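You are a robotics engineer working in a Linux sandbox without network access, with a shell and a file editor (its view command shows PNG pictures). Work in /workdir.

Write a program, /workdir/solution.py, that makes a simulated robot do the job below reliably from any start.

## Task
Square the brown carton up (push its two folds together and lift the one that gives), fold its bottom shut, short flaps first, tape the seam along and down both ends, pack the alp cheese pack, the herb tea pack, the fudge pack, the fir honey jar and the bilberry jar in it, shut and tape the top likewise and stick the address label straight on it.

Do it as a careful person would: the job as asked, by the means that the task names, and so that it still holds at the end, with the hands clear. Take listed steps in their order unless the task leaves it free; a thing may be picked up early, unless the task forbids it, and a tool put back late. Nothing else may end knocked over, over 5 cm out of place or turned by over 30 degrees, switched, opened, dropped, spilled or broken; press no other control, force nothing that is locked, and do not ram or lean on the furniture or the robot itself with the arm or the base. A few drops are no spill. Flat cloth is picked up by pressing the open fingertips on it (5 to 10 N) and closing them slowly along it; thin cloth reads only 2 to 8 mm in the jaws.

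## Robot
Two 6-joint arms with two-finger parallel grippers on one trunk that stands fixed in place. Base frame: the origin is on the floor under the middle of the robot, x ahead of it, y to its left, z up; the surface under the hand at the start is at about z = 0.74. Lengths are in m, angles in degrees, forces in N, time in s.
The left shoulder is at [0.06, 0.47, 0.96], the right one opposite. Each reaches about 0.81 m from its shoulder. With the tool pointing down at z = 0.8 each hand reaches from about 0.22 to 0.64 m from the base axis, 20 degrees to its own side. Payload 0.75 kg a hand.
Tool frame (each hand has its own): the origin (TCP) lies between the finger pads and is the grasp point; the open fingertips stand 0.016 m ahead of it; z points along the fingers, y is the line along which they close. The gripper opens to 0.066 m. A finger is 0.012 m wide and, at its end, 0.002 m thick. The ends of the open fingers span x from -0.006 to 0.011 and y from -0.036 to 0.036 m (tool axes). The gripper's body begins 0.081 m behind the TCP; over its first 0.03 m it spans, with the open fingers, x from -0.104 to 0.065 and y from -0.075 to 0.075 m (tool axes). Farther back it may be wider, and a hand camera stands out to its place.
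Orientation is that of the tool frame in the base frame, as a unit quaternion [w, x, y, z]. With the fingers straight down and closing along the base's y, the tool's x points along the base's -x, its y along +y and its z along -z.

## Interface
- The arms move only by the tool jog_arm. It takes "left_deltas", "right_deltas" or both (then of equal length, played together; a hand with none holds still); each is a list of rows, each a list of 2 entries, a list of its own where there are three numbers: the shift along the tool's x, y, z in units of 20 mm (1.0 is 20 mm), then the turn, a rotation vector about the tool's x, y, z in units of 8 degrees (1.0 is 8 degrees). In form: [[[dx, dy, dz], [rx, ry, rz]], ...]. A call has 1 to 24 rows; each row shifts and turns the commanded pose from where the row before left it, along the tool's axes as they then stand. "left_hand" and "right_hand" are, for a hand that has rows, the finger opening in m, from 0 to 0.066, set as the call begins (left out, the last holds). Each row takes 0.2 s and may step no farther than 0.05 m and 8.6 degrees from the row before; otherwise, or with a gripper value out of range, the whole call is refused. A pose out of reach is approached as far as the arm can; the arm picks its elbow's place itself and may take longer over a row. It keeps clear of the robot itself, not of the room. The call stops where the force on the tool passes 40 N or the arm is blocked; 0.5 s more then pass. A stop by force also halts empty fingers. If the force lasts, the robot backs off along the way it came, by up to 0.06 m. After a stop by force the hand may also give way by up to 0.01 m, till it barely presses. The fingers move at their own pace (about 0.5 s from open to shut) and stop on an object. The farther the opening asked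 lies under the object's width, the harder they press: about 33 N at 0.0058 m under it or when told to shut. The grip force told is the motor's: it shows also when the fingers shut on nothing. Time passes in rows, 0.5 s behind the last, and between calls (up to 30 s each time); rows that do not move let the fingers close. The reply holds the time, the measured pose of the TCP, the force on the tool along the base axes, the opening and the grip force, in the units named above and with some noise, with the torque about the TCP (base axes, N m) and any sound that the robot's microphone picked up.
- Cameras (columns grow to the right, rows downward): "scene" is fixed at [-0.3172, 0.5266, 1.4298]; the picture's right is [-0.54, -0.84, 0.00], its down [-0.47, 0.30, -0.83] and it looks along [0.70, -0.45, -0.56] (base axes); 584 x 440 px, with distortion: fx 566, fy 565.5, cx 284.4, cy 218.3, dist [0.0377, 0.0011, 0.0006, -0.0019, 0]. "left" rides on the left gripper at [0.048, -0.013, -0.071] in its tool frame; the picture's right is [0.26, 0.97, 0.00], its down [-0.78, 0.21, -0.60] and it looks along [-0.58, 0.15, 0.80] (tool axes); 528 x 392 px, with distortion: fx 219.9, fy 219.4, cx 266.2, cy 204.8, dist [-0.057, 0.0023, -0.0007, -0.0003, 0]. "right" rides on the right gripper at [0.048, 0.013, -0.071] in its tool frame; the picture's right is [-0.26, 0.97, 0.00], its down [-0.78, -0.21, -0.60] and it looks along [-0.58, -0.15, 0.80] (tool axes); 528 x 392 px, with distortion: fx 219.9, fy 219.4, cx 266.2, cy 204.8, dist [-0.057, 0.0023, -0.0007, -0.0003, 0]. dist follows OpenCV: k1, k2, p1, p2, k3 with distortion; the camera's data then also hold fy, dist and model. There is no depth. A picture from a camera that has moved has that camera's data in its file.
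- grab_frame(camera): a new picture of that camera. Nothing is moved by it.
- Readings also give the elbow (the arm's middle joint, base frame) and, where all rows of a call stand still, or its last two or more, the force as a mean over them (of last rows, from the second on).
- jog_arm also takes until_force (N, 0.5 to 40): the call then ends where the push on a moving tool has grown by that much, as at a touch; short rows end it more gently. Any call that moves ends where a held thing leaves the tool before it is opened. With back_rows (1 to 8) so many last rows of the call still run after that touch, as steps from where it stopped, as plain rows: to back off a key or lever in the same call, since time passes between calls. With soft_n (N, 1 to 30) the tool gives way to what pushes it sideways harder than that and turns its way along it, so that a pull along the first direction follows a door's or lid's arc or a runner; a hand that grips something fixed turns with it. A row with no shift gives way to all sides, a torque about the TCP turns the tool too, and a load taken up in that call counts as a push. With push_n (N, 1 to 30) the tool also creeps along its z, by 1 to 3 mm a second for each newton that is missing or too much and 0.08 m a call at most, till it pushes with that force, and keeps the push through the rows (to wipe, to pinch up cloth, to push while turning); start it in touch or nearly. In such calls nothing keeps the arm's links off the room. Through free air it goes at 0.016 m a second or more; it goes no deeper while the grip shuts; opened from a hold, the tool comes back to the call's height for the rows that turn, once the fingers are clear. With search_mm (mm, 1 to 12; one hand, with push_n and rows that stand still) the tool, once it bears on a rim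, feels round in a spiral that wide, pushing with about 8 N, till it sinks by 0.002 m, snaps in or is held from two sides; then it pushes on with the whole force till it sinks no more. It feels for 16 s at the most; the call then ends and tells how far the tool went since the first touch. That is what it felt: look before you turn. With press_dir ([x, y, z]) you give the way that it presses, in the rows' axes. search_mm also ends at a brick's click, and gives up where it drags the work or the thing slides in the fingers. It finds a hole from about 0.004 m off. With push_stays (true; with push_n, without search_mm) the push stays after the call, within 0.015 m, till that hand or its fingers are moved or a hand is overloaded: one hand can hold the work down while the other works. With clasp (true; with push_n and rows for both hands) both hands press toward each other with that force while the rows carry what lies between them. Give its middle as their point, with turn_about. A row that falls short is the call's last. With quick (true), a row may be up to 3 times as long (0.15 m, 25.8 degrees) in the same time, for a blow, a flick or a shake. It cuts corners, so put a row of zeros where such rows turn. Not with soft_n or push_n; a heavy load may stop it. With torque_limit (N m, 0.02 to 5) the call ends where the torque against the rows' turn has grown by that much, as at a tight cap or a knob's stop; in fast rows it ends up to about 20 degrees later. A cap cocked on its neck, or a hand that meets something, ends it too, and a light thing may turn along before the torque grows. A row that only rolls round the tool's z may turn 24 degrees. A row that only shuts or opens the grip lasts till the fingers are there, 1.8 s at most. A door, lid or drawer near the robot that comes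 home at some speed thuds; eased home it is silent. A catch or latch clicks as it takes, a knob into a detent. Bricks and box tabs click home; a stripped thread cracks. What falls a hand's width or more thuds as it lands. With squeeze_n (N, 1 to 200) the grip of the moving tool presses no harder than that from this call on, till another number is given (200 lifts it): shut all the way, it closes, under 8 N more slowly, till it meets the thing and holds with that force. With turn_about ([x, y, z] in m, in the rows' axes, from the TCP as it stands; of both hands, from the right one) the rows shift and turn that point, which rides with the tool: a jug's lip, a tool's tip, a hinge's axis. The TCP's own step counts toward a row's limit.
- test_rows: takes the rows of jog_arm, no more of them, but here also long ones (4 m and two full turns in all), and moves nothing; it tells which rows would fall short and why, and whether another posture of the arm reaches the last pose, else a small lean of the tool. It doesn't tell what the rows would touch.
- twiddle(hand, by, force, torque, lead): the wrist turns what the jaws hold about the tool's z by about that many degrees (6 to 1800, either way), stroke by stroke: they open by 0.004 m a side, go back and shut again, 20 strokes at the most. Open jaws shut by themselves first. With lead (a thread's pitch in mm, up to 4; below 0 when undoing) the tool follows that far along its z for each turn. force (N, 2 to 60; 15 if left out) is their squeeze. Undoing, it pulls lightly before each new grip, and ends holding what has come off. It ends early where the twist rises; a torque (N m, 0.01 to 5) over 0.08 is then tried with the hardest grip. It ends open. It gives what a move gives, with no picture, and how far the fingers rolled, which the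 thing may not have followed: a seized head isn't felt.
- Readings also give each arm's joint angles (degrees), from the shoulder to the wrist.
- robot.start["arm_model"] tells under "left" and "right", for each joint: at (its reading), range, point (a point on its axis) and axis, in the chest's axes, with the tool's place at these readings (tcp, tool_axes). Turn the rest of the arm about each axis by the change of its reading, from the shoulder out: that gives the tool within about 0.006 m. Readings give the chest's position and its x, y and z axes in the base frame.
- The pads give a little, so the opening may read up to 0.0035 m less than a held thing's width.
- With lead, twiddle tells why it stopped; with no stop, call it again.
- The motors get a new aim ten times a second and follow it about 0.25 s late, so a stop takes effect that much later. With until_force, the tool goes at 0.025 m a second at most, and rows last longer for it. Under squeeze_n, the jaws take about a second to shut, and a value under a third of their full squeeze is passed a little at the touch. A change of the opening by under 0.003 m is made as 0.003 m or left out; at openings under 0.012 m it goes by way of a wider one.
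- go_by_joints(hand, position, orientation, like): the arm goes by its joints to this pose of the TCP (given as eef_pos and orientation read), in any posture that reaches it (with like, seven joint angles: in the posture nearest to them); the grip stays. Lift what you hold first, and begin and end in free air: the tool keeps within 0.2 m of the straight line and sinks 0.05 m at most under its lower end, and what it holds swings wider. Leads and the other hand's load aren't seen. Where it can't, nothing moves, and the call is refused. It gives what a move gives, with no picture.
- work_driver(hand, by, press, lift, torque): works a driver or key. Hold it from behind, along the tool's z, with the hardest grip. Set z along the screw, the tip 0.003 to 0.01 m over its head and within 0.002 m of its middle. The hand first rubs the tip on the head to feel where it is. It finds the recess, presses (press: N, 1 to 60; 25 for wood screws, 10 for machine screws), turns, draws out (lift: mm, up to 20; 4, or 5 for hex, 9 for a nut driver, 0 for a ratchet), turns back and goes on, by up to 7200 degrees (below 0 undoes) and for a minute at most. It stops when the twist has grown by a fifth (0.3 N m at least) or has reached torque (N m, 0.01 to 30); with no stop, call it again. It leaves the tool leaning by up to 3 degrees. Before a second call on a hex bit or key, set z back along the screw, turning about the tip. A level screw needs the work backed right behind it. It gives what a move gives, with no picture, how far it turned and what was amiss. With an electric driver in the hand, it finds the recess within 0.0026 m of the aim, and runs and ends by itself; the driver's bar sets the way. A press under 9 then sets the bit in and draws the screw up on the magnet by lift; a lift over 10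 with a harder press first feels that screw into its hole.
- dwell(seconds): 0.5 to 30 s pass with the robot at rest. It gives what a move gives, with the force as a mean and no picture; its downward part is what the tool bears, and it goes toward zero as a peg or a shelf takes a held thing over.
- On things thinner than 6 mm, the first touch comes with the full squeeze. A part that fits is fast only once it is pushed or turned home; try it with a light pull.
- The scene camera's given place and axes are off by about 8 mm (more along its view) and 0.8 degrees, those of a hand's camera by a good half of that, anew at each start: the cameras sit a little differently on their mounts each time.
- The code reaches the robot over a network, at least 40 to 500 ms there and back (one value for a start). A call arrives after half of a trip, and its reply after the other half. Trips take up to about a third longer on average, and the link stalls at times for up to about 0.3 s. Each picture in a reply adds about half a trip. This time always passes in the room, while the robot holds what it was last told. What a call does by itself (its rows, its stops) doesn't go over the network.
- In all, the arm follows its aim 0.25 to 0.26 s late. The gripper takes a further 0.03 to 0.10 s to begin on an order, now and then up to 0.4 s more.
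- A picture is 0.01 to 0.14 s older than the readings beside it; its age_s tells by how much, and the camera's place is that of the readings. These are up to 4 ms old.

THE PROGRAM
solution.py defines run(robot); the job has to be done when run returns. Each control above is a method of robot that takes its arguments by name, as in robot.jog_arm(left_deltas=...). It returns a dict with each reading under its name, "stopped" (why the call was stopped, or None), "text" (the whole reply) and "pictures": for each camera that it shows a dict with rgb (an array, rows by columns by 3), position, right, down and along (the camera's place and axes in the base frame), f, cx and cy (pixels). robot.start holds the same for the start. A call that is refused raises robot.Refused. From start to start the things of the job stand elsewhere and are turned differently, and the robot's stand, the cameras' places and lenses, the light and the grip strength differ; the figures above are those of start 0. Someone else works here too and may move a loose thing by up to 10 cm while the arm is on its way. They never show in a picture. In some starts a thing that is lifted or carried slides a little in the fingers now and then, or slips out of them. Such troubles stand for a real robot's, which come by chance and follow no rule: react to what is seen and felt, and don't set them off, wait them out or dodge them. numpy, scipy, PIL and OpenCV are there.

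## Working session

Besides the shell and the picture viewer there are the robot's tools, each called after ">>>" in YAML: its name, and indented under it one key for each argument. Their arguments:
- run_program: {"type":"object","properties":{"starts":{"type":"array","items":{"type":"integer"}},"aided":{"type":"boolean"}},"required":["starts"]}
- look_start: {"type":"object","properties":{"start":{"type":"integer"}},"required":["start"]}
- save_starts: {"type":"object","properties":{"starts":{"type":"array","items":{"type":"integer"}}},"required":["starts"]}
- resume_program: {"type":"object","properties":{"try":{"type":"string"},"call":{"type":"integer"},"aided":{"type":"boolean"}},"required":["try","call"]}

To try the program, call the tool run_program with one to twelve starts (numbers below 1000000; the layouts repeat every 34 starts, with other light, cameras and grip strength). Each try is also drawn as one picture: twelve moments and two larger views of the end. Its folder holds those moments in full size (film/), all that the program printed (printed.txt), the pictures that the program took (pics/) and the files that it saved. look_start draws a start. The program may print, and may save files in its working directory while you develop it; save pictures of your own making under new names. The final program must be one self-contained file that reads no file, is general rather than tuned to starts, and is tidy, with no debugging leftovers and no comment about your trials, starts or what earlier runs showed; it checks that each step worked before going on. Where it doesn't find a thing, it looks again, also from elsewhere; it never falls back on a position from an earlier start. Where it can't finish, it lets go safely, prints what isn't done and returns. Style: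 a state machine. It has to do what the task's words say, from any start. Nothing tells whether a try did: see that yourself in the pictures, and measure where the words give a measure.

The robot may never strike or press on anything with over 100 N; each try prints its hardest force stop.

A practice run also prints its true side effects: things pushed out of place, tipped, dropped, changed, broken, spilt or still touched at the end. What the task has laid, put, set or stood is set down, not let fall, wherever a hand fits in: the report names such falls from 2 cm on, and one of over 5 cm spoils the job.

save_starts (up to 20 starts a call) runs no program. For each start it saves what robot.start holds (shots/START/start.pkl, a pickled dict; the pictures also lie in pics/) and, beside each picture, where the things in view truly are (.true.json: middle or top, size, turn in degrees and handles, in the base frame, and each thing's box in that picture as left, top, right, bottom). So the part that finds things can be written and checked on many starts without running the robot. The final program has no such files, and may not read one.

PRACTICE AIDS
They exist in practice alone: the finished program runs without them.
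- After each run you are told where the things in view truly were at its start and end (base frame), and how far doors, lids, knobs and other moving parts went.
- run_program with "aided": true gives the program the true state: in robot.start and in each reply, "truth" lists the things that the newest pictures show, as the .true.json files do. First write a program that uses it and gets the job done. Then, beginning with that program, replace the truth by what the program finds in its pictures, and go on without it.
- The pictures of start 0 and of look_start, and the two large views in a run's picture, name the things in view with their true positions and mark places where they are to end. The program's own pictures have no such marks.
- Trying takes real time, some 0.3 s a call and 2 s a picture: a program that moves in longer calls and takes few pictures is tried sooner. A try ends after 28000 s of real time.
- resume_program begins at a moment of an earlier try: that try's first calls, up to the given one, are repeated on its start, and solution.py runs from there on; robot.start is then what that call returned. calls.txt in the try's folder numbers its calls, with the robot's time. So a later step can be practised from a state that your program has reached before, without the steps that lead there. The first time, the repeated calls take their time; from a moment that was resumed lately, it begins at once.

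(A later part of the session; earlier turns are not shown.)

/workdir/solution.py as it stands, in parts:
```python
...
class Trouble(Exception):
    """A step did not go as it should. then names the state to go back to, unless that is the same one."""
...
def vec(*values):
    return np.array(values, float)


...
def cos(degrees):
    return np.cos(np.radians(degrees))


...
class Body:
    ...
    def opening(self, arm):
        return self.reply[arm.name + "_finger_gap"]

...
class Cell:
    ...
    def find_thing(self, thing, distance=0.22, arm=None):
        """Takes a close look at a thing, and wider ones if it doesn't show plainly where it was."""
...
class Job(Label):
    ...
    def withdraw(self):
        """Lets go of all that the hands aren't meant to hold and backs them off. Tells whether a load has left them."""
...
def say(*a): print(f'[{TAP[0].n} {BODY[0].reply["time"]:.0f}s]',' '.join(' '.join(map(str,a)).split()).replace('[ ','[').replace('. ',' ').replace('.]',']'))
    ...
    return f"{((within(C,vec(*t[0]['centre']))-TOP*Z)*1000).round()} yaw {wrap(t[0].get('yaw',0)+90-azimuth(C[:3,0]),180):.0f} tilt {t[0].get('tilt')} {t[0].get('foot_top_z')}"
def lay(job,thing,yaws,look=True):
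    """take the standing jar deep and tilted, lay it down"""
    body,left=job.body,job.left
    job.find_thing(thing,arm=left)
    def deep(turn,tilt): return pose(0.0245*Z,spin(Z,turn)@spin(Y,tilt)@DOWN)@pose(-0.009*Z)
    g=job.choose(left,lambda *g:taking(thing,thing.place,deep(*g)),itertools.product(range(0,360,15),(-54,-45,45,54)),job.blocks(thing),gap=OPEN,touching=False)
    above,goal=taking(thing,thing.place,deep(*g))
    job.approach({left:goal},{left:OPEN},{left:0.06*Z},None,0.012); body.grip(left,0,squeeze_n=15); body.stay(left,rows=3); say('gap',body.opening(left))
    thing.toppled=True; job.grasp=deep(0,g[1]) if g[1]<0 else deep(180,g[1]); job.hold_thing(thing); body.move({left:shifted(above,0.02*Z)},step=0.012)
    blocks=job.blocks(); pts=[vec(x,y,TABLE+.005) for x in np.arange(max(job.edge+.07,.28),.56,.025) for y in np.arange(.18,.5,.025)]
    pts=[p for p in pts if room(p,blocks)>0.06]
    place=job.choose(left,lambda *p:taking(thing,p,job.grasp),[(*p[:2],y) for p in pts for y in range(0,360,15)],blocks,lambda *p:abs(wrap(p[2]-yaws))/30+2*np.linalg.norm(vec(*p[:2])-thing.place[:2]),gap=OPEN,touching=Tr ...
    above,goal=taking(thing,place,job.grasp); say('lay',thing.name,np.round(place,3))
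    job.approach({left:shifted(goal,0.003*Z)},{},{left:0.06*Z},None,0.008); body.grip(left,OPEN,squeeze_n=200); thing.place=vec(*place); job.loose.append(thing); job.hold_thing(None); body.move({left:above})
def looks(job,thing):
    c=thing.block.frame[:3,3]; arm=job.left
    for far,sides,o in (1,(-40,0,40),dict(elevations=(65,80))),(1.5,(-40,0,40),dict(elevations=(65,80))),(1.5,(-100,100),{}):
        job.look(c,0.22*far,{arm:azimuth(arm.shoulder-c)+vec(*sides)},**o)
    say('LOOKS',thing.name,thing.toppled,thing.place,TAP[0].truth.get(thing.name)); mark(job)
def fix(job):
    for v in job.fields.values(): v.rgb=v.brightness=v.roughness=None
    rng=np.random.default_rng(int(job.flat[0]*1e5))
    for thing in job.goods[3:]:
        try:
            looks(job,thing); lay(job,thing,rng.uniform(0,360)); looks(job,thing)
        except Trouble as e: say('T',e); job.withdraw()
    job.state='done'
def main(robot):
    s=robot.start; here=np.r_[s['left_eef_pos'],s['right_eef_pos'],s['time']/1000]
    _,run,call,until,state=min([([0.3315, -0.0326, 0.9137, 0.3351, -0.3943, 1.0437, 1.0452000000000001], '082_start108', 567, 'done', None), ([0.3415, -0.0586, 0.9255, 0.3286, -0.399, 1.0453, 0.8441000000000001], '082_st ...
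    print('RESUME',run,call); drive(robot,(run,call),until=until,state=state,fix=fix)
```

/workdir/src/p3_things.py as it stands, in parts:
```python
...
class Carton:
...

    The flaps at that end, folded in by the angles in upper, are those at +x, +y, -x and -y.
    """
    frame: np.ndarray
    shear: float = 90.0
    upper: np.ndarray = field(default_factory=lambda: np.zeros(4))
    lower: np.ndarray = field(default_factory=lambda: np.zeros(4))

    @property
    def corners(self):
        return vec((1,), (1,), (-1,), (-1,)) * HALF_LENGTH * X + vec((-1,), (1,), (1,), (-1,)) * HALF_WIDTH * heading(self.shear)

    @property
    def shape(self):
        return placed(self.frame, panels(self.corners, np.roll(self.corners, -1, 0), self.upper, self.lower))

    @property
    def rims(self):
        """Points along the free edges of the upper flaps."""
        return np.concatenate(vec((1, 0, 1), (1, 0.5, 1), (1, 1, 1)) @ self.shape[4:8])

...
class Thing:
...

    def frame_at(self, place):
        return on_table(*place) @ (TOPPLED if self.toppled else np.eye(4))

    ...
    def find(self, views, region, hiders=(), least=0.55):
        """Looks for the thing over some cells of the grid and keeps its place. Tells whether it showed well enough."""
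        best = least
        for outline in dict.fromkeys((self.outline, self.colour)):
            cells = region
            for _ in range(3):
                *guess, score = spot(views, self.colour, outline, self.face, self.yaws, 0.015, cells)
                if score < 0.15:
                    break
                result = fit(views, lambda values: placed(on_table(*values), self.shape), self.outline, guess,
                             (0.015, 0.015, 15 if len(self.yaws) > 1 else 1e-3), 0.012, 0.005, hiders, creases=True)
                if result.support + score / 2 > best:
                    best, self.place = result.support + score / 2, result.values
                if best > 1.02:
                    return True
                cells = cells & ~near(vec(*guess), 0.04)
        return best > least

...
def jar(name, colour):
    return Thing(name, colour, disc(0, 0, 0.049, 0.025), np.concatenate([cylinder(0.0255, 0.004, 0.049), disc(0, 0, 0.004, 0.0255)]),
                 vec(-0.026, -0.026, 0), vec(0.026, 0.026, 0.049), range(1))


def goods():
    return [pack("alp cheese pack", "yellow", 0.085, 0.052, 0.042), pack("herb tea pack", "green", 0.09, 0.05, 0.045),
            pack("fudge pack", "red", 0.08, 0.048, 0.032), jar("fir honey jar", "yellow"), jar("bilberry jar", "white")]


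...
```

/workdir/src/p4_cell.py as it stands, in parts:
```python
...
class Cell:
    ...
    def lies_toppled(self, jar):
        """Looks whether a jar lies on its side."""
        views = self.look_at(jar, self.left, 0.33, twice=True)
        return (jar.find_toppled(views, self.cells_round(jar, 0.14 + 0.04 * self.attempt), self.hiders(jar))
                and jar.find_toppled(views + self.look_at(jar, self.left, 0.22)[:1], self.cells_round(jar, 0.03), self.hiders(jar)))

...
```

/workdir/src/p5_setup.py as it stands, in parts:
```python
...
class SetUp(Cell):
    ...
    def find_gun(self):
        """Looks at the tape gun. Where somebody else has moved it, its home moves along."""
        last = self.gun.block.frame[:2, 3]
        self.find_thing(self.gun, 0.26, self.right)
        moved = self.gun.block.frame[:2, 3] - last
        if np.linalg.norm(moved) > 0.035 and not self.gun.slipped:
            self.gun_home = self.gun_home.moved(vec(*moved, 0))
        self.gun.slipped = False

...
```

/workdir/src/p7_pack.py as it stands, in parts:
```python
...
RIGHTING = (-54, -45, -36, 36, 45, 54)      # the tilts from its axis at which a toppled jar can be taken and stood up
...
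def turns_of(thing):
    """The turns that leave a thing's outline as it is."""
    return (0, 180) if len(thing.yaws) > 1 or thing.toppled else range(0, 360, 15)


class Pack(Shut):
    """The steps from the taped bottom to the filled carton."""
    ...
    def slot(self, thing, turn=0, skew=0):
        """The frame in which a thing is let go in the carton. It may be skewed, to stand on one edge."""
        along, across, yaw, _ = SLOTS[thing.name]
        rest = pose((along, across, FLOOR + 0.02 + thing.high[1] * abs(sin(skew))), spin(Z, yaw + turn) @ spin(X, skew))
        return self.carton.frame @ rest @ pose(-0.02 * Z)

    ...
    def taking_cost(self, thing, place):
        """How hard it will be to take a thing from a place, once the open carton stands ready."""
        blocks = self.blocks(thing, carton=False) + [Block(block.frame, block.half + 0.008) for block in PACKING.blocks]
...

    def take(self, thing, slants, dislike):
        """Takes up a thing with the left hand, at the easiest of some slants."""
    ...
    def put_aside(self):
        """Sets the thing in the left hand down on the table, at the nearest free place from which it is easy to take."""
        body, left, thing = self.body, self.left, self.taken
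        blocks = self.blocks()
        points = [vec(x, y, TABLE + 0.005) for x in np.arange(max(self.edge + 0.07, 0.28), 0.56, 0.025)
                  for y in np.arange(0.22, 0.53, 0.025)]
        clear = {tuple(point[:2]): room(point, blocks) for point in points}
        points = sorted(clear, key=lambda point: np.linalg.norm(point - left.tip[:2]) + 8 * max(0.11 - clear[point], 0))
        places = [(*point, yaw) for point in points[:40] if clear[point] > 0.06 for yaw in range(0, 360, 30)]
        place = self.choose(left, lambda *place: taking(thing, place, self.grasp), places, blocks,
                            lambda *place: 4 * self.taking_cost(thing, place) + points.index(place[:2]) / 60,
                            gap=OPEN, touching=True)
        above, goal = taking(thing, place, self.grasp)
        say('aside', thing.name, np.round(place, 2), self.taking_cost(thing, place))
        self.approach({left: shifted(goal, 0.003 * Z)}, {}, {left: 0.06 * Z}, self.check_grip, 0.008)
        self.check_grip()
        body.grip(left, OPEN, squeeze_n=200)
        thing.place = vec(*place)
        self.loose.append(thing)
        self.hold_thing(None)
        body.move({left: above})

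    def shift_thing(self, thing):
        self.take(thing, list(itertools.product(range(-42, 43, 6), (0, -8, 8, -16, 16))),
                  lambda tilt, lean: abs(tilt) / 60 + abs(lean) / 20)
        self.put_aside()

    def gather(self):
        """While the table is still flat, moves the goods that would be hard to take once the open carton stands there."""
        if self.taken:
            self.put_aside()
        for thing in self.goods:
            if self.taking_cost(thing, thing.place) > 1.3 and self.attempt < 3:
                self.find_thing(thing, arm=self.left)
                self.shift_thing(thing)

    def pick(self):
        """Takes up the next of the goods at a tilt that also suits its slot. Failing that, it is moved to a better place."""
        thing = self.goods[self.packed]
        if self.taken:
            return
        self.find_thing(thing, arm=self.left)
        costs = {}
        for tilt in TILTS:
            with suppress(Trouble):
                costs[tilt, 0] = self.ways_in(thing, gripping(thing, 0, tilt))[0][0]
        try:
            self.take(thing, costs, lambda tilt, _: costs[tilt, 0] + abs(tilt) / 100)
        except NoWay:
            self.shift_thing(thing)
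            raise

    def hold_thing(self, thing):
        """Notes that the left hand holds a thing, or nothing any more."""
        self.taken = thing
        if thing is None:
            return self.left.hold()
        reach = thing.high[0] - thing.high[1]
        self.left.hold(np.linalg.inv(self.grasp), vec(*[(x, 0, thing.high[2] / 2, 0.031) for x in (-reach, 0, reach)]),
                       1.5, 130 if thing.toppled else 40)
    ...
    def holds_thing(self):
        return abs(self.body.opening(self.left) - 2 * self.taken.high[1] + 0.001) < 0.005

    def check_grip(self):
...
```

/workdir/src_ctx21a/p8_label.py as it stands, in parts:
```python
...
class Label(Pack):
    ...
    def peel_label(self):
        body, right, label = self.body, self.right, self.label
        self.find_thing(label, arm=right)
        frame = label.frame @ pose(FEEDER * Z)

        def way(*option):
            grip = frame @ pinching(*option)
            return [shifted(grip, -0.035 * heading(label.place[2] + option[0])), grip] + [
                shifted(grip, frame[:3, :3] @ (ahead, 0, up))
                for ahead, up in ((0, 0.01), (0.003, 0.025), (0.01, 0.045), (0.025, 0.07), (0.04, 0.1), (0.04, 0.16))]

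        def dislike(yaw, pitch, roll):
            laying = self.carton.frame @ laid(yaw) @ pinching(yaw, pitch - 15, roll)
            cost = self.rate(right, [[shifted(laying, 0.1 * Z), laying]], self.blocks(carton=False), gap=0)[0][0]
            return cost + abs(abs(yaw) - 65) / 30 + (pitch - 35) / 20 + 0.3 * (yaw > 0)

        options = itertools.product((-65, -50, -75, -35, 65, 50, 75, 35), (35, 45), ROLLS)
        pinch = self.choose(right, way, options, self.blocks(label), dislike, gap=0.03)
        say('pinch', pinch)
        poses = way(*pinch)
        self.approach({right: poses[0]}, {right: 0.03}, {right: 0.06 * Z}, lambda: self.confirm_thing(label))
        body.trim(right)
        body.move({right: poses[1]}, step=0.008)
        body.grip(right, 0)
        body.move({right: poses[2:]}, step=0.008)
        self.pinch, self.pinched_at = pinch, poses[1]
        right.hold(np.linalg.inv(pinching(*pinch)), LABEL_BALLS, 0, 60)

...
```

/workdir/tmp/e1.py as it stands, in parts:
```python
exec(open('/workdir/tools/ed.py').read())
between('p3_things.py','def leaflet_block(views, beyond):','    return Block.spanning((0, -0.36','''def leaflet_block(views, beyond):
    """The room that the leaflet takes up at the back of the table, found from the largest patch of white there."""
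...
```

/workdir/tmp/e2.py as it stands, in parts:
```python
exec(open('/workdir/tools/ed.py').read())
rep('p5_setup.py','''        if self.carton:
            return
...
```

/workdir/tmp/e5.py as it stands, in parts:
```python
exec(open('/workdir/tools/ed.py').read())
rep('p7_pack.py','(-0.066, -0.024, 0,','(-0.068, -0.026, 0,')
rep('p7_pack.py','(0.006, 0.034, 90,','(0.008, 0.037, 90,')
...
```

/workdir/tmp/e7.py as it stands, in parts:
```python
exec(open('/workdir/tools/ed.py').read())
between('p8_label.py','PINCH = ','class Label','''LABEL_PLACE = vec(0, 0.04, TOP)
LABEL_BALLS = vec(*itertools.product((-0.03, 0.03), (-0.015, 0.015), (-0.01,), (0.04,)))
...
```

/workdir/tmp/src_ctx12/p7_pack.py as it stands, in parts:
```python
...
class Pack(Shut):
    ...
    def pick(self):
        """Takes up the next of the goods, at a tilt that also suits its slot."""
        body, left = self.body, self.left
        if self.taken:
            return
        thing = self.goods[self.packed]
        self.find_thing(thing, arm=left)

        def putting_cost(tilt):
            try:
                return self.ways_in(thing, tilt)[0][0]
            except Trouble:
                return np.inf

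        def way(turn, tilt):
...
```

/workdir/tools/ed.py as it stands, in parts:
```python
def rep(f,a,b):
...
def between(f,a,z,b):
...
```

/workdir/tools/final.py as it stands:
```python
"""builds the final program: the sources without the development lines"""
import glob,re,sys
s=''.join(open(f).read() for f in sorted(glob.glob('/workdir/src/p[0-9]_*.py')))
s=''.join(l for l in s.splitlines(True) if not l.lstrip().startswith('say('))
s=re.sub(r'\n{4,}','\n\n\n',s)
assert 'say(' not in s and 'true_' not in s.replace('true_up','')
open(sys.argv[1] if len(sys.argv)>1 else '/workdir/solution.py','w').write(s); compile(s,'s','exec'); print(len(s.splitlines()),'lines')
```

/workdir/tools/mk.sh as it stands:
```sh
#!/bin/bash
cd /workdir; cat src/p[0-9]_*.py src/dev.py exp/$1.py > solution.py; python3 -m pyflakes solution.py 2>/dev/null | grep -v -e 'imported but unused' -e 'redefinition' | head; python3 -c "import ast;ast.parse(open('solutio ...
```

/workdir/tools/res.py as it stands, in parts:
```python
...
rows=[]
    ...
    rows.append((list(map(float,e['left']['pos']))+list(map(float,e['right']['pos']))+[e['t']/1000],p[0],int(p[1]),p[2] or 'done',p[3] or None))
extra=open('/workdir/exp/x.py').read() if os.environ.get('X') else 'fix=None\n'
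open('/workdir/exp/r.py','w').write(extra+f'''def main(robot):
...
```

```bash
cd /workdir && python3 - <<'E'
exec(open('/workdir/tools/ed.py').read())
rep('p5_setup.py','''        self.find_thing(self.gun, 0.26, self.right)
        moved''','''        self.find_thing(self.gun, self.right, 0.26)
        moved''')
rep('p5_setup.py','self.find_thing(self.gun, 0.26, self.right)','self.find_thing(self.gun, self.right, 0.26)')
rep('p8_label.py','self.find_thing(label, arm=right)','self.find_thing(label, right)')
rep('p3_things.py','''    def frame_at(self, place):''','''    @property
    def is_jar(self):
        return len(self.yaws) == 1

    def frame_at(self, place):''')
rep('p3_things.py','15 if len(self.yaws) > 1 else 1e-3','1e-3 if self.is_jar else 15')
rep('p7_pack.py','return (0, 180) if len(thing.yaws) > 1 or thing.toppled else range(0, 360, 15)','return range(0, 360, 15 if thing.is_jar else 180)')
rep('p7_pack.py','''        body, left, thing = self.body, self.left, self.taken
        blocks = self.blocks()
''','''        body, left, thing = self.body, self.left, self.taken
        thing.toppled = thing.toppled and -self.grasp[2, 2] < cos(max(RIGHTING) + 1)
        blocks = self.blocks()
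''')
rep('p7_pack.py','''"""Sets the thing in the left hand down on the table, at the nearest free place from which it is easy to take."""''',
'''"""Sets the thing in the left hand down on the table, at the nearest free place from which it is easy to take.

        A toppled jar is stood up if it is held from the side of its lid. Otherwise it is laid so that it can be.
        """''')
between('p7_pack.py','    def shift_thing(self','        costs = {}','''    def shift_thing(self, thing):
        if thing.toppled:
            self.take(thing, [(side * tilt, 0) for side in (-1, 1) for tilt in range(36, 136, 9)],
                      lambda tilt, _: 0 if tilt in RIGHTING else 1.5 + abs(abs(tilt) - 90) / 60)
        else:
            self.take(thing, list(itertools.product(range(-42, 43, 6), (0, -8, 8, -16, 16))),
                      lambda tilt, lean: abs(tilt) / 60 + abs(lean) / 20)
        self.put_aside()

    def find_goods(self, thing):
        """Takes a close look at one of the goods. After a mishap a jar may lie on its side, and is then stood up."""
        for _ in range(5):
            if not (thing.is_jar and (thing.slipped or self.attempt) and self.lies_toppled(thing)):
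                return self.find_thing(thing, self.left)
            self.shift_thing(thing)
        raise Trouble(f"the {thing.name} does not stay upright")

    def gather(self):
        """While the table is still flat, moves the goods that would be hard to take once the open carton stands there."""
        def awkward(thing):
            return self.taking_cost(thing, thing.place) > 1.3

        if self.taken:
            self.put_aside()
        for thing in self.goods:
            if (thing.slipped or awkward(thing)) and self.attempt < 3:
                self.find_goods(thing)
                if awkward(thing):
                    self.shift_thing(thing)

    def pick(self):
        """Takes up the next of the goods at a tilt that also suits its slot. Failing that, it is moved to a better place."""
        thing = self.goods[self.packed]
        if self.taken:
            self.put_aside()
        self.find_goods(thing)
''')
rep('p7_pack.py','''        return abs(self.body.opening(self.left) - 2 * self.taken.high[1] + 0.001) < 0.005
''','''        """Whether the opening is the thing's width, or the height of a pack that has fallen on its side."""
        sizes = vec(2 * self.taken.high[1], self.taken.high[2])[:1 + self.taken.slipped]
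        return np.abs(self.body.opening(self.left) + 0.001 - sizes).min() < 0.005
''')
E
grep -n "yaws) > 1\|yaws) == 1" src/*.py
cat > exp/x.py <<'E'
def fix(job):
    for v in job.fields.values(): v.rgb=v.brightness=v.roughness=None
    job.state='pick'
    for thing in job.goods[3:]:
        thing.shape=jar('a','b').shape
        if thing.toppled: thing.toppled=False; thing.slipped=True; thing.place=thing.place*(1,1,0)+(0.015,-0.02,0)
E
python3 - <<'E'
import re
s=open('/workdir/runs/087_start102/solution.py').read()
i=s.index('def lay(job'); j=s.index('def looks(job')
open('/workdir/exp/x.py','w').write(s[i:j].replace('arm=left','left')+'''def fix(job):
    for v in job.fields.values(): v.rgb=v.brightness=v.roughness=None
    rng=np.random.default_rng(int(job.flat[0]*1e5)+SEED)
    for thing in job.goods[3:]:
        thing.shape=jar('a','b').shape
        try: lay(job,thing,rng.uniform(0,360))
        except Trouble as e: say('T',e); job.withdraw()
    for thing in job.goods[3:]:
        if thing.toppled: thing.toppled=False; thing.slipped=True; thing.place=thing.place*(1,1,0)+(0.015,-0.02,0)
    job.state='pick'
SEED=0
''')
E
X=1 python3 tools/res.py 082_start108:567:fold_short_flaps 082_start102:479:fold_short_flaps 082_start107:453:fold_short_flaps 082_start104:468:fold_short_flaps 079_start35:447:fold_short_flaps 079_start37:507:fold_short_flaps
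```

```text
src/p3_things.py:158:        return len(self.yaws) == 1
```

>>> resume_program:
  try: "079_start35"
  call: 447
  aided: true

```text
start 35: the program ran to its end; ended at 1073 s after 149 calls; force stops 0; side effects: none; picture: runs/093_start35/film.png
truly, at the start (base frame, m): brown carton middle [0.418, 0.085, 0.742], turned -90.0 degrees; alp cheese pack middle [0.353, 0.302, 0.761], turned 19.0 degrees; brown carton inside top [0.368, 0.085, 0.828], turned -90.0 degrees; herb tea pack middle [0.52, 0.42, 0.762], turned -135.0 degrees; fudge pack middle [0.486, 0.273, 0.756], turned 155.0 degrees; fir honey jar middle [0.382, 0.494, 0.764], turned -117.0 degrees; bilberry jar middle [0.268, 0.436, 0.764], turned 41.0 degrees; address label middle [0.393, -0.45, 0.815], turned -90.0 degrees; brown carton front bottom flap middle [0.319, 0.085, 0.742], turned to 0.0 degrees (shut 90.0, open 0.0); brown carton back bottom flap middle [0.319, -0.085, 0.752], turned to 0.0 degrees (shut 90.0, open 0.0); brown carton left bottom flap middle [0.323, 0.12, 0.749], turned to 0.0 degrees (shut 90.0, open 0.0); brown carton right bottom flap middle [0.323, -0.12, 0.745], turned to -0.0 degrees (shut 90.0, open 0.0); brown carton back wall middle [0.418, -0.085, 0.752], turned to 178.0 degrees (shut 90.0, open 0.0); brown carton left wall middle [0.418, 0.12, 0.749], turned to 2.0 degrees (shut 90.0, open 0.0); brown carton right wall middle [0.418, -0.12, 0.745], turned to 2.0 degrees (shut 90.0, open 0.0); brown carton front top flap middle [0.517, 0.085, 0.742], turned to 0.0 degrees (shut 90.0, open 0.0)
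truly, at the end (base frame, m): brown carton middle [0.401, 0.052, 0.797], turned -26.0 degrees; alp cheese pack middle [0.433, -0.025, 0.768], turned 152.0 degrees; brown carton inside top [0.363, -0.026, 0.748], turned -26.0 degrees; herb tea pack middle [0.31, 0.037, 0.77], turned 63.0 degrees; fudge pack middle [0.34, -0.051, 0.76], turned 63.0 degrees; fir honey jar middle [0.394, -0.087, 0.772], turned 41.0 degrees; bilberry jar middle [0.275, -0.04, 0.772], turned -54.0 degrees; address label middle [0.393, -0.45, 0.815], turned -90.0 degrees; brown carton left top flap middle [0.226, 0.04, 0.88], turned to -44.0 degrees (shut 90.0, open 0.0); brown carton back top flap middle [0.312, -0.131, 0.884], turned to -44.3 degrees (shut 90.0, open 0.0); brown carton left wall middle [0.253, 0.027, 0.797], turned to 89.8 degrees (shut 90.0, open 0.0); brown carton back wall middle [0.325, -0.104, 0.797], turned to 90.2 degrees (shut 90.0, open 0.0); brown carton front top flap middle [0.414, 0.08, 0.884], turned to -44.7 degrees (shut 90.0, open 0.0); brown carton left bottom flap middle [0.292, 0.008, 0.745], turned to 89.8 degrees (shut 90.0, open 0.0); brown carton back bottom flap middle [0.344, -0.065, 0.742], turned to 90.1 degrees (shut 90.0, open 0.0); brown carton front bottom flap middle [0.382, 0.013, 0.742], turned to 90.1 degrees (shut 90.0, open 0.0)
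truly, parts that move: brown carton front bottom flap turns from 90 (shut) to 0 (open) degrees: 0 at the start, 0 to 90.1 on the way, 90.1 at the end; brown carton back bottom flap turns from 90 (shut) to 0 (open) degrees: 0 at the start, 0 to 90.1 on the way, 90.1 at the end; brown carton left bottom flap turns from 90 (shut) to 0 (open) degrees: 0 at the start, 0 to 89.8 on the way, 89.8 at the end; brown carton right bottom flap turns from 90 (shut) to 0 (open) degrees: -0 at the start, -0 to 89.8 on the way, 89.8 at the end; brown carton back wall turns from 90 (shut) to 0 (open) degrees: 178 at the start, 90.2 to 178 on the way, 90.2 at the end; brown carton left wall turns from 90 (shut) to 0 (open) degrees: 2 at the start, 2 to 89.8 on the way, 89.8 at the end; brown carton right wall turns from 90 (shut) to 0 (open) degrees: 2 at the start, 2 to 89.8 on the way, 89.8 at the end; brown carton front top flap turns from 90 (shut) to 0 (open) degrees: 0 at the start, -44.7 to 0 on the way, -44.7 at the end
```

```bash
cd /workdir; grep -vE "  box|confirm|^ *$" runs/093_*/printed.txt | cut -c1-200
```

```text
RESUME 079_start35 447
[451 796s] thing fir honey jar [0.382 0.493 0 ] ([0.382, 0.494, 0.764], -117.0)
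[457 807s] gap 0.0488
[458 810s] lay fir honey jar [0.465 0.48 150 ]
[466 826s] thing bilberry jar [0.268 0.436 0 ] ([0.268, 0.436, 0.764], 41.0)
[470 837s] gap 0.0488
[471 839s] lay bilberry jar [0.34 0.405 60 ]
[476 853s] pick
[482 862s] toppled True 1.5 [0.464 0.479 148.146]
[485 866s] toppled True 1.53 [0.464 0.479 148.654]
[485 866s] fir honey jar (180, 54, 0)
[493 881s] aside fir honey jar [0.47 0.49 330 ] 0.0
[506 909s] toppled False 0.88 [0.465 0.495 330 ]
[509 915s] thing fir honey jar [0.467 0.497 -0 ] ([0.466, 0.498, 0.765], 97.0)
[509 915s] fir honey jar (330, -30, 0)
[517 930s] put
[520 936s] box [0.362 -0.024 0.798] az 154 sh 90 [-41 -45 -44 -42] sup 0.90 | true [0.363 -0.026 0.798] az 154 up 1.00 bB90 bT-44 bW90 rB90 rT-44 rW90
[532 960s] lag [-2 1 -2] [-0.3 -0.1 0.6]
[537 965s] put fir honey jar [-54 41 -25] yaw 67 box [363 -26 797] 154 {'tilt': 0, 'foot_top_z': [0.747, 0.796]}
[537 965s] pick
[543 976s] toppled True 1.16 [0.343 0.403 61.804]
[546 980s] toppled True 1.33 [0.342 0.403 61.048]
[546 980s] bilberry jar (0, -54, 0)
[554 996s] aside bilberry jar [0.36 0.39 240 ] 0.0
[566 1025s] toppled False 0.88 [0.365 0.395 240 ]
[569 1031s] thing bilberry jar [0.366 0.394 -0 ] ([0.365, 0.395, 0.765], 34.0)
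[569 1031s] bilberry jar (315, -6, 0)
[577 1043s] put
[580 1047s] box [0.367 -0.024 0.798] az 154 sh 90 [-42 -46 -44 -41] sup 0.84 | true [0.363 -0.026 0.797] az 154 up 1.00 bB90 bT-44 bW90 fT-45 lT-44 lW90 rT-44 rW90
[591 1067s] lag [-1 -2 1] [0.7 -0.8 -0.1]
[596 1072s] put bilberry jar [73 51 -25] yaw -28 box [363 -26 797] 154 {'tilt': 0, 'foot_top_z': [0.747, 0.796]}
[596 1072s] end
calls 596 real 340s cpu 19s
```

```bash
cd /workdir && python3 - <<'E'
s=open('/workdir/exp/x.py').read()
s=s.replace('''        try: lay(job,thing,rng.uniform(0,360))
''','''        try:
            lay(job,thing,rng.uniform(0,360))
            assert job.lies_toppled(thing)
            job.take(thing,[(s*t,0) for s in(-1,1) for t in (90,99,108)],lambda t,_:0)
            job.taking_cost=lambda th,pl:-min(Pack.taking_cost(job,th,pl),3)/3
            try: job.put_aside()
            finally: del job.taking_cost
''')
open('/workdir/exp/x.py','w').write(s)
E
X=1 python3 tools/res.py 082_start108:567:fold_short_flaps 082_start102:479:fold_short_flaps 082_start107:453:fold_short_flaps 082_start104:468:fold_short_flaps 079_start35:447:fold_short_flaps 079_start37:507:fold_short_flaps
```

```text
(no output)
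```

>>> resume_program:
  try: "082_start107"
  call: 453
  aided: true

```text
start 107: the program ran to its end; ended at 1040 s after 144 calls; force stops 0; side effects: none; picture: runs/094_start107/film.png
truly, at the start (base frame, m): brown carton middle [0.368, 0.135, 0.742], turned -90.0 degrees; alp cheese pack middle [0.296, 0.422, 0.761], turned -92.0 degrees; brown carton inside top [0.318, 0.135, 0.828], turned -90.0 degrees; herb tea pack middle [0.541, 0.388, 0.762], turned -117.0 degrees; fudge pack middle [0.36, 0.332, 0.756], turned -168.0 degrees; fir honey jar middle [0.348, 0.546, 0.764], turned -177.0 degrees; bilberry jar middle [0.218, 0.499, 0.764], turned -15.0 degrees; address label middle [0.343, -0.4, 0.815], turned -90.0 degrees; brown carton back bottom flap middle [0.269, -0.035, 0.752], turned to 0.0 degrees (shut 90.0, open 0.0); brown carton front bottom flap middle [0.269, 0.135, 0.742], turned to 0.0 degrees (shut 90.0, open 0.0); brown carton back wall middle [0.368, -0.035, 0.752], turned to 178.0 degrees (shut 90.0, open 0.0); brown carton left bottom flap middle [0.273, 0.17, 0.749], turned to 0.0 degrees (shut 90.0, open 0.0); brown carton left wall middle [0.368, 0.17, 0.749], turned to 2.0 degrees (shut 90.0, open 0.0); brown carton back top flap middle [0.467, -0.035, 0.752], turned to 0.0 degrees (shut 90.0, open 0.0); brown carton front top flap middle [0.467, 0.135, 0.742], turned to 0.0 degrees (shut 90.0, open 0.0); brown carton left top flap middle [0.463, 0.17, 0.749], turned to 0.0 degrees (shut 90.0, open 0.0)
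truly, at the end (base frame, m): brown carton middle [0.391, 0.062, 0.797], turned -26.0 degrees; alp cheese pack middle [0.426, -0.024, 0.768], turned -27.0 degrees; fudge pack middle [0.334, -0.047, 0.76], turned 64.0 degrees; fir honey jar middle [0.394, -0.083, 0.772], turned 23.0 degrees; bilberry jar middle [0.275, -0.03, 0.772], turned -16.0 degrees; address label middle [0.341, -0.405, 0.815], turned -87.0 degrees; brown carton back top flap middle [0.304, -0.124, 0.883], turned to -46.0 degrees (shut 90.0, open 0.0); brown carton left top flap middle [0.216, 0.05, 0.879], turned to -46.7 degrees (shut 90.0, open 0.0); brown carton left wall middle [0.245, 0.037, 0.797], turned to 88.4 degrees (shut 90.0, open 0.0); brown carton back wall middle [0.318, -0.096, 0.797], turned to 91.6 degrees (shut 90.0, open 0.0); brown carton front top flap middle [0.404, 0.089, 0.884], turned to -44.6 degrees (shut 90.0, open 0.0); brown carton left bottom flap middle [0.284, 0.019, 0.746], turned to 89.8 degrees (shut 90.0, open 0.0); brown carton back bottom flap middle [0.337, -0.057, 0.742], turned to 90.1 degrees (shut 90.0, open 0.0); brown carton front bottom flap middle [0.371, 0.023, 0.742], turned to 90.1 degrees (shut 90.0, open 0.0); brown carton right top flap middle [0.492, -0.085, 0.878], turned to -47.7 degrees (shut 90.0, open 0.0); brown carton right wall middle [0.463, -0.071, 0.797], turned to 88.4 degrees (shut 90.0, open 0.0)
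truly, parts that move: brown carton back bottom flap turns from 90 (shut) to 0 (open) degrees: 0 at the start, 0 to 90.1 on the way, 90.1 at the end; brown carton front bottom flap turns from 90 (shut) to 0 (open) degrees: 0 at the start, 0 to 90.1 on the way, 90.1 at the end; brown carton back wall turns from 90 (shut) to 0 (open) degrees: 178 at the start, 91.6 to 178 on the way, 91.6 at the end; brown carton left bottom flap turns from 90 (shut) to 0 (open) degrees: 0 at the start, 0 to 89.8 on the way, 89.8 at the end; brown carton left wall turns from 90 (shut) to 0 (open) degrees: 2 at the start, 2 to 88.4 on the way, 88.4 at the end; brown carton back top flap turns from 90 (shut) to 0 (open) degrees: 0 at the start, -46 to 0 on the way, -46 at the end; brown carton front top flap turns from 90 (shut) to 0 (open) degrees: 0 at the start, -44.6 to 0 on the way, -44.6 at the end; brown carton left top flap turns from 90 (shut) to 0 (open) degrees: 0 at the start, -46.7 to 0 on the way, -46.7 at the end
```

```bash
cd /workdir; grep -vE "  box|confirm|^ *$" runs/094_*/printed.txt | cut -c1-200
```

```text
RESUME 082_start107 453
[457 786s] thing fir honey jar [0.353 0.547 -0 ] ([0.348, 0.546, 0.764], -177.0)
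[461 795s] gap 0.0488
[462 798s] T the arm stopped: stopped in row 6 (left hand): the held thing left the tool; the commanded pose is now the measured one
[469 807s] thing bilberry jar [0.223 0.499 0 ] ([0.218, 0.499, 0.764], -15.0)
[473 816s] gap 0.0488
[474 818s] lay bilberry jar [0.28 0.255 15 ]
[485 840s] toppled True 1.47 [0.28 0.259 9.439]
[488 847s] toppled True 1.33 [0.28 0.259 9.627]
[488 847s] bilberry jar (0, -90, 0)
[496 860s] aside bilberry jar [0.28 0.27 270 ] -1.0
[500 877s] pick
[506 885s] toppled False 0.88 [0.365 0.532 0 ]
[509 891s] thing fir honey jar [0.348 0.554 -0 ] ([0.343, 0.554, 0.765], -175.0)
[509 891s] fir honey jar (75, -30, 0)
[518 906s] put
[521 910s] box [0.368 -0.018 0.798] az 154 sh 92 [-47 -48 -46 -45] sup 0.88 | true [0.355 -0.018 0.797] az 154 up 1.00 bB90 bT-46 bW92 lT-47 lW88 rT-48 rW88
[533 931s] lag [-2 1 -1] [1.2 -1.1 -0.2]
[538 936s] put fir honey jar [-64 42 -25] yaw 49 box [354 -17 797] 154 {'tilt': 0, 'foot_top_z': [0.747, 0.796]}
[538 936s] pick
[544 946s] toppled True 1.49 [0.272 0.27 271.874]
[547 950s] toppled True 1.38 [0.272 0.271 271.532]
[547 950s] bilberry jar (180, 54, 0)
[556 967s] aside bilberry jar [0.28 0.27 150 ] 0.0
[567 992s] toppled False 0.88 [0.28 0.27 150 ]
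[570 998s] thing bilberry jar [0.281 0.27 -0 ] ([0.275, 0.27, 0.765], -5.0)
[570 998s] bilberry jar (225, -30, 0)
[578 1012s] put
[581 1016s] box [0.369 -0.019 0.798] az 154 sh 92 [-47 -48 -46 -45] sup 0.86 | true [0.354 -0.017 0.797] az 154 up 1.00 bT-46 bW92 fB90 fT-45 lB90 lT-47 lW88 rT-48
[592 1034s] lag [-1 2 -1] [-0.6 0.6 -0.1]
[597 1039s] put bilberry jar [66 46 -25] yaw 10 box [354 -17 797] 154 {'tilt': 0, 'foot_top_z': [0.747, 0.796]}
[597 1039s] end
calls 597 real 311s cpu 25s
```

```bash
cd /workdir && cat tools/dryall.sh && python3 tools/final.py && python3 tools/unused.py; wc -l solution.py; awk 'length>135' solution.py | head; (time J=1 bash tools/dryall.sh 5 10 11 19 27 28) 2>&1 | tail -30
```

```text
#!/bin/bash
cd /workdir; export OMP_NUM_THREADS=1 OPENBLAS_NUM_THREADS=1; L=${@:-$(seq 0 33)}
echo $L | tr ' ' '\n' | xargs -P2 -n3 python3 tools/dry.py 2>&1 | sort -n > tmp/dry.txt; cat tmp/dry.txt
2845 lines
long [383, 545, 706, 728, 873, 921, 1038, 1047, 1062, 1071, 1115, 1144, 1188, 1197, 1238, 1260, 1302, 1303, 1314, 1320, 1393, 1420, 1448, 1456, 1481, 1494, 1544, 1623, 1669, 1714, 1761, 1769, 1784, 1786, 1818, 1819, 1821, 1830, 1845, 1849, 1865, 1875, 1900, 1932, 1938, 1943, 1981, 1995, 2001, 2004, 2007, 2019, 2033, 2035, 2109, 2211, 2220, 2234, 2249, 2308, 2310, 2318, 2335, 2343, 2356, 2359, 2393, 2395, 2397, 2407, 2465, 2519, 2532, 2700, 2727]
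2845 solution.py
        body.move({left: [shifted(left.target, up * Z - out * inward[left]) for out, up in ((0.004, 0.004), (0.012, 0.058))]}, step=0.01)
5 52s drag[8 0 0.] mgun3.6/-8 slide (35,-4,155 c0.0 s0.0 g0.0) slide (37,-1,155 c0.0 s0.0 g0.0)
10 52s drag[-2  1  8.] mgun1.0/-16 (37,-6,152 c0.0 s0.0 g0.0) (38,-1,154 c0.1 s0.0 g0.0) rgun0.0/-12
11 32s aside:herb mgun2.2/-8 (35,-5,159 c0.0 s0.0 g0.0) slide (37,-1,155 c0.0 s0.0 g0.0) rgun0.0/-4
19 41s mgun11.3/-32 slide (39,-6,150 c0.0 s1.4 g0.0) slide (41,-3,150 c0.2 s0.2 g0.0) rgun11.3/-32 (65, 35, 0) slide tgun1.2/8
27 43s aside:alp  aside:herb drag[  8   1 -16.] mgun6.3/-16 (36,-7,153 c0.0 s0.1 g0.0) (37,-1,155 c0.2 s0.0 g0.0) rgun0.0/-12
28 45s drag[ 12   0 -16.] mgun2.8/-8 slide (35,-3,155 c0.0 s0.0 g0.0) (37,-1,155 c0.0 s0.0 g0.0) rgun0.0/-4

real	2m18.975s
user	4m22.843s
sys	0m2.722s
```

```bash
cd /workdir && cp solution.py sol_ctx21a.py && rm -rf src_ctx21a && cp -r src src_ctx21a && grep -c "say(" solution.py; tail -5 solution.py
```

```text
0

def run(robot):
    job = Job(robot)
    while job.state != "done":
        job.step()
```

>>> run_program:
  starts: [112,113,114,115,116,117,118,119,120,121,122,123]

```text
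start 112: the program ran to its end; ended at 1409 s after 762 calls; force stops 1, the hardest at 40 N; side effects: none; picture: runs/095_start112/film.png
truly, at the start (base frame, m): brown carton middle [0.468, -0.015, 0.742], turned -90.0 degrees; alp cheese pack middle [0.343, 0.199, 0.761], turned -110.0 degrees; brown carton inside top [0.418, -0.015, 0.828], turned -90.0 degrees; herb tea pack middle [0.473, 0.191, 0.762], turned 85.0 degrees; fudge pack middle [0.599, 0.232, 0.756], turned -145.0 degrees; fir honey jar middle [0.36, 0.374, 0.764], turned 95.0 degrees; bilberry jar middle [0.532, 0.353, 0.764], turned 41.0 degrees; address label middle [0.443, -0.55, 0.815], turned -90.0 degrees; brown carton back bottom flap middle [0.369, -0.185, 0.752], turned to 0.0 degrees (shut 90.0, open 0.0); brown carton front bottom flap middle [0.369, -0.015, 0.742], turned to 0.0 degrees (shut 90.0, open 0.0); brown carton left bottom flap middle [0.373, 0.02, 0.749], turned to 0.0 degrees (shut 90.0, open 0.0); brown carton right bottom flap middle [0.373, -0.22, 0.745], turned to -0.0 degrees (shut 90.0, open 0.0); brown carton back wall middle [0.468, -0.185, 0.752], turned to 178.0 degrees (shut 90.0, open 0.0); brown carton left wall middle [0.468, 0.02, 0.749], turned to 2.0 degrees (shut 90.0, open 0.0); brown carton right wall middle [0.468, -0.22, 0.745], turned to 2.0 degrees (shut 90.0, open 0.0); brown carton back top flap middle [0.567, -0.185, 0.752], turned to 0.0 degrees (shut 90.0, open 0.0)
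truly, at the end (base frame, m): brown carton middle [0.403, 0.069, 0.797], turned -23.0 degrees; address label middle [0.355, -0.047, 0.855], turned 67.0 degrees; red tape gun middle [0.495, -0.389, 0.769], turned -7.0 degrees; label feeder middle [0.469, -0.55, 0.777], turned -90.0 degrees; brown carton back wall middle [0.336, -0.091, 0.797], turned to 90.5 degrees (shut 90.0, open 0.0); brown carton back top flap middle [0.352, -0.052, 0.853], turned to 90.2 degrees (shut 90.0, open 0.0); brown carton front top flap middle [0.386, 0.029, 0.853], turned to 90.2 degrees (shut 90.0, open 0.0); brown carton right top flap middle [0.441, -0.042, 0.849], turned to 90.0 degrees (shut 90.0, open 0.0); brown carton left top flap middle [0.297, 0.02, 0.849], turned to 90.0 degrees (shut 90.0, open 0.0); brown carton left wall middle [0.257, 0.036, 0.797], turned to 89.5 degrees (shut 90.0, open 0.0); brown carton right wall middle [0.481, -0.059, 0.797], turned to 89.5 degrees (shut 90.0, open 0.0)
truly, parts that move: brown carton back bottom flap turns from 90 (shut) to 0 (open) degrees: 0 at the start, -2.6 to 90.3 on the way, 90 at the end; brown carton front bottom flap turns from 90 (shut) to 0 (open) degrees: 0 at the start, -1.5 to 90.3 on the way, 90 at the end; brown carton left bottom flap turns from 90 (shut) to 0 (open) degrees: 0 at the start, 0 to 139.9 on the way, 89.7 at the end; brown carton right bottom flap turns from 90 (shut) to 0 (open) degrees: -0 at the start, -0 to 147.8 on the way, 89.7 at the end; brown carton back wall turns from 90 (shut) to 0 (open) degrees: 178 at the start, 45 to 178 on the way, 90.5 at the end; brown carton left wall turns from 90 (shut) to 0 (open) degrees: 2 at the start, 2 to 135 on the way, 89.5 at the end; brown carton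 right wall turns from 90 (shut) to 0 (open) degrees: 2 at the start, 2 to 135 on the way, 89.5 at the end; brown carton back top flap turns from 90 (shut) to 0 (open) degrees: 0 at the start, -84.6 to 90.3 on the way, 90.2 at the end
While trying to take up the goods: the herb tea pack has been moved.
While trying to fold the long flaps: the arm stopped: stopped in row 19 (right hand): the force on the tool passed its limit at 40 N (the readings are from after the stop); the commanded pose is now the measured one.

start 113: the program ran to its end; ended at 1326 s after 743 calls; force stops 0; side effects: none; picture: runs/095_start113/film.png
truly, at the start (base frame, m): brown carton middle [0.478, 0.016, 0.742], turned -83.0 degrees; alp cheese pack middle [0.53, 0.448, 0.761], turned -21.0 degrees; brown carton inside top [0.429, 0.01, 0.828], turned -83.0 degrees; herb tea pack middle [0.32, 0.196, 0.762], turned 66.0 degrees; fudge pack middle [0.447, 0.341, 0.756], turned -43.0 degrees; fir honey jar middle [0.44, 0.231, 0.764], turned -155.0 degrees; bilberry jar middle [0.297, 0.339, 0.764], turned 96.0 degrees; address label middle [0.46, -0.505, 0.815], turned -100.0 degrees; brown carton left bottom flap middle [0.379, 0.039, 0.749], turned to 0.0 degrees (shut 90.0, open 0.0); brown carton front bottom flap middle [0.38, 0.004, 0.742], turned to 0.0 degrees (shut 90.0, open 0.0); brown carton back bottom flap middle [0.4, -0.165, 0.752], turned to 0.0 degrees (shut 90.0, open 0.0); brown carton left wall middle [0.474, 0.05, 0.749], turned to 2.0 degrees (shut 90.0, open 0.0); brown carton left top flap middle [0.568, 0.062, 0.749], turned to 0.0 degrees (shut 90.0, open 0.0); brown carton back wall middle [0.498, -0.153, 0.752], turned to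 178.0 degrees (shut 90.0, open 0.0); brown carton front top flap middle [0.576, 0.027, 0.742], turned to 0.0 degrees (shut 90.0, open 0.0)
truly, at the end (base frame, m): brown carton middle [0.381, 0.051, 0.797], turned -24.0 degrees; address label middle [0.331, -0.064, 0.855], turned 63.0 degrees; red tape gun middle [0.474, -0.35, 0.769], turned -2.0 degrees; label feeder middle [0.486, -0.509, 0.777], turned -100.0 degrees; brown carton back wall middle [0.313, -0.108, 0.797], turned to 91.2 degrees (shut 90.0, open 0.0); brown carton back top flap middle [0.33, -0.069, 0.853], turned to 90.2 degrees (shut 90.0, open 0.0); brown carton right top flap middle [0.418, -0.062, 0.849], turned to 90.0 degrees (shut 90.0, open 0.0); brown carton right wall middle [0.458, -0.079, 0.797], turned to 88.8 degrees (shut 90.0, open 0.0); brown carton front top flap middle [0.364, 0.012, 0.853], turned to 90.2 degrees (shut 90.0, open 0.0); brown carton left top flap middle [0.276, 0.005, 0.849], turned to 90.0 degrees (shut 90.0, open 0.0)
truly, parts that move: brown carton left bottom flap turns from 90 (shut) to 0 (open) degrees: 0 at the start, 0 to 148.3 on the way, 89.8 at the end; brown carton front bottom flap turns from 90 (shut) to 0 (open) degrees: 0 at the start, -1.5 to 90.3 on the way, 90 at the end; brown carton back bottom flap turns from 90 (shut) to 0 (open) degrees: 0 at the start, -2.5 to 90.3 on the way, 90 at the end; brown carton left wall turns from 90 (shut) to 0 (open) degrees: 2 at the start, 2 to 135 on the way, 88.8 at the end; brown carton left top flap turns from 90 (shut) to 0 (open) degrees: 0 at the start, -85.5 to 127 on the way, 90 at the end; brown carton back wall turns from 90 (shut) to 0 (open) degrees: 178 at the start, 45 to 178 on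 the way, 91.2 at the end; brown carton front top flap turns from 90 (shut) to 0 (open) degrees: 0 at the start, -83.3 to 90.3 on the way, 90.2 at the end; brown carton back top flap turns from 90 (shut) to 0 (open) degrees: 0 at the start, -84.5 to 90.3 on the way, 90.2 at the end
While trying to square the carton up: the folds do not give.

start 114: the program ran to its end; ended at 1297 s after 710 calls; force stops 0; side effects: fudge pack was let fall 2 cm into its place; picture: runs/095_start114/film.png
truly, at the start (base frame, m): brown carton middle [0.342, 0.028, 0.742], turned -82.0 degrees; alp cheese pack middle [0.289, 0.393, 0.761], turned 41.0 degrees; brown carton inside top [0.293, 0.022, 0.828], turned -82.0 degrees; herb tea pack middle [0.377, 0.245, 0.762], turned -91.0 degrees; fudge pack middle [0.43, 0.492, 0.756], turned -9.0 degrees; fir honey jar middle [0.479, 0.237, 0.764], turned 52.0 degrees; bilberry jar middle [0.443, 0.367, 0.764], turned -133.0 degrees; address label middle [0.435, -0.548, 0.815], turned -57.0 degrees; brown carton back wall middle [0.364, -0.14, 0.752], turned to 178.0 degrees (shut 90.0, open 0.0); brown carton left wall middle [0.338, 0.063, 0.749], turned to 2.0 degrees (shut 90.0, open 0.0); brown carton back bottom flap middle [0.266, -0.153, 0.752], turned to 0.0 degrees (shut 90.0, open 0.0); brown carton back top flap middle [0.462, -0.127, 0.752], turned to 0.0 degrees (shut 90.0, open 0.0); brown carton front bottom flap middle [0.244, 0.015, 0.742], turned to 0.0 degrees (shut 90.0, open 0.0); brown carton front top flap middle [0.44, 0.041, 0.742], turned to 0.0 degrees (shut 90.0, open 0.0); brown carton left bottom flap middle [0.244, 0.051, 0.749], turned to 0.0 degrees (shut 90.0, open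 0.0); brown carton left top flap middle [0.432, 0.075, 0.749], turned to 0.0 degrees (shut 90.0, open 0.0)
truly, at the end (base frame, m): brown carton middle [0.393, 0.01, 0.797], turned -30.0 degrees; address label middle [0.333, -0.101, 0.855], turned 58.0 degrees; red tape gun middle [0.37, -0.368, 0.769], turned -1.0 degrees; label feeder middle [0.458, -0.534, 0.777], turned -57.0 degrees; brown carton back top flap middle [0.331, -0.105, 0.853], turned to 90.2 degrees (shut 90.0, open 0.0); brown carton back wall middle [0.31, -0.142, 0.797], turned to 91.5 degrees (shut 90.0, open 0.0); brown carton right top flap middle [0.419, -0.107, 0.849], turned to 89.9 degrees (shut 90.0, open 0.0); brown carton right wall middle [0.457, -0.128, 0.797], turned to 88.5 degrees (shut 90.0, open 0.0); brown carton front top flap middle [0.372, -0.027, 0.853], turned to 90.2 degrees (shut 90.0, open 0.0); brown carton left top flap middle [0.284, -0.026, 0.849], turned to 89.9 degrees (shut 90.0, open 0.0)
truly, parts that move: brown carton back wall turns from 90 (shut) to 0 (open) degrees: 178 at the start, 45 to 178 on the way, 91.5 at the end; brown carton left wall turns from 90 (shut) to 0 (open) degrees: 2 at the start, 2 to 135 on the way, 88.5 at the end; brown carton back bottom flap turns from 90 (shut) to 0 (open) degrees: 0 at the start, -2.5 to 90.3 on the way, 90 at the end; brown carton back top flap turns from 90 (shut) to 0 (open) degrees: 0 at the start, -84.8 to 90.3 on the way, 90.2 at the end; brown carton front bottom flap turns from 90 (shut) to 0 (open) degrees: 0 at the start, -0.5 to 90.3 on the way, 90 at the end; brown carton front top flap turns from 90 (shut) to 0 (open) degrees: 0 at the start, -81.8 to 90.3 on the way, 90.2 at the end; brown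 carton left bottom flap turns from 90 (shut) to 0 (open) degrees: 0 at the start, 0 to 146.6 on the way, 89.7 at the end; brown carton left top flap turns from 90 (shut) to 0 (open) degrees: 0 at the start, -84 to 127 on the way, 89.9 at the end
While trying to stand it on end: a pose was out of reach.

start 115: the program ran to its end; ended at 1442 s after 793 calls; force stops 0; side effects: none; picture: runs/095_start115/film.png
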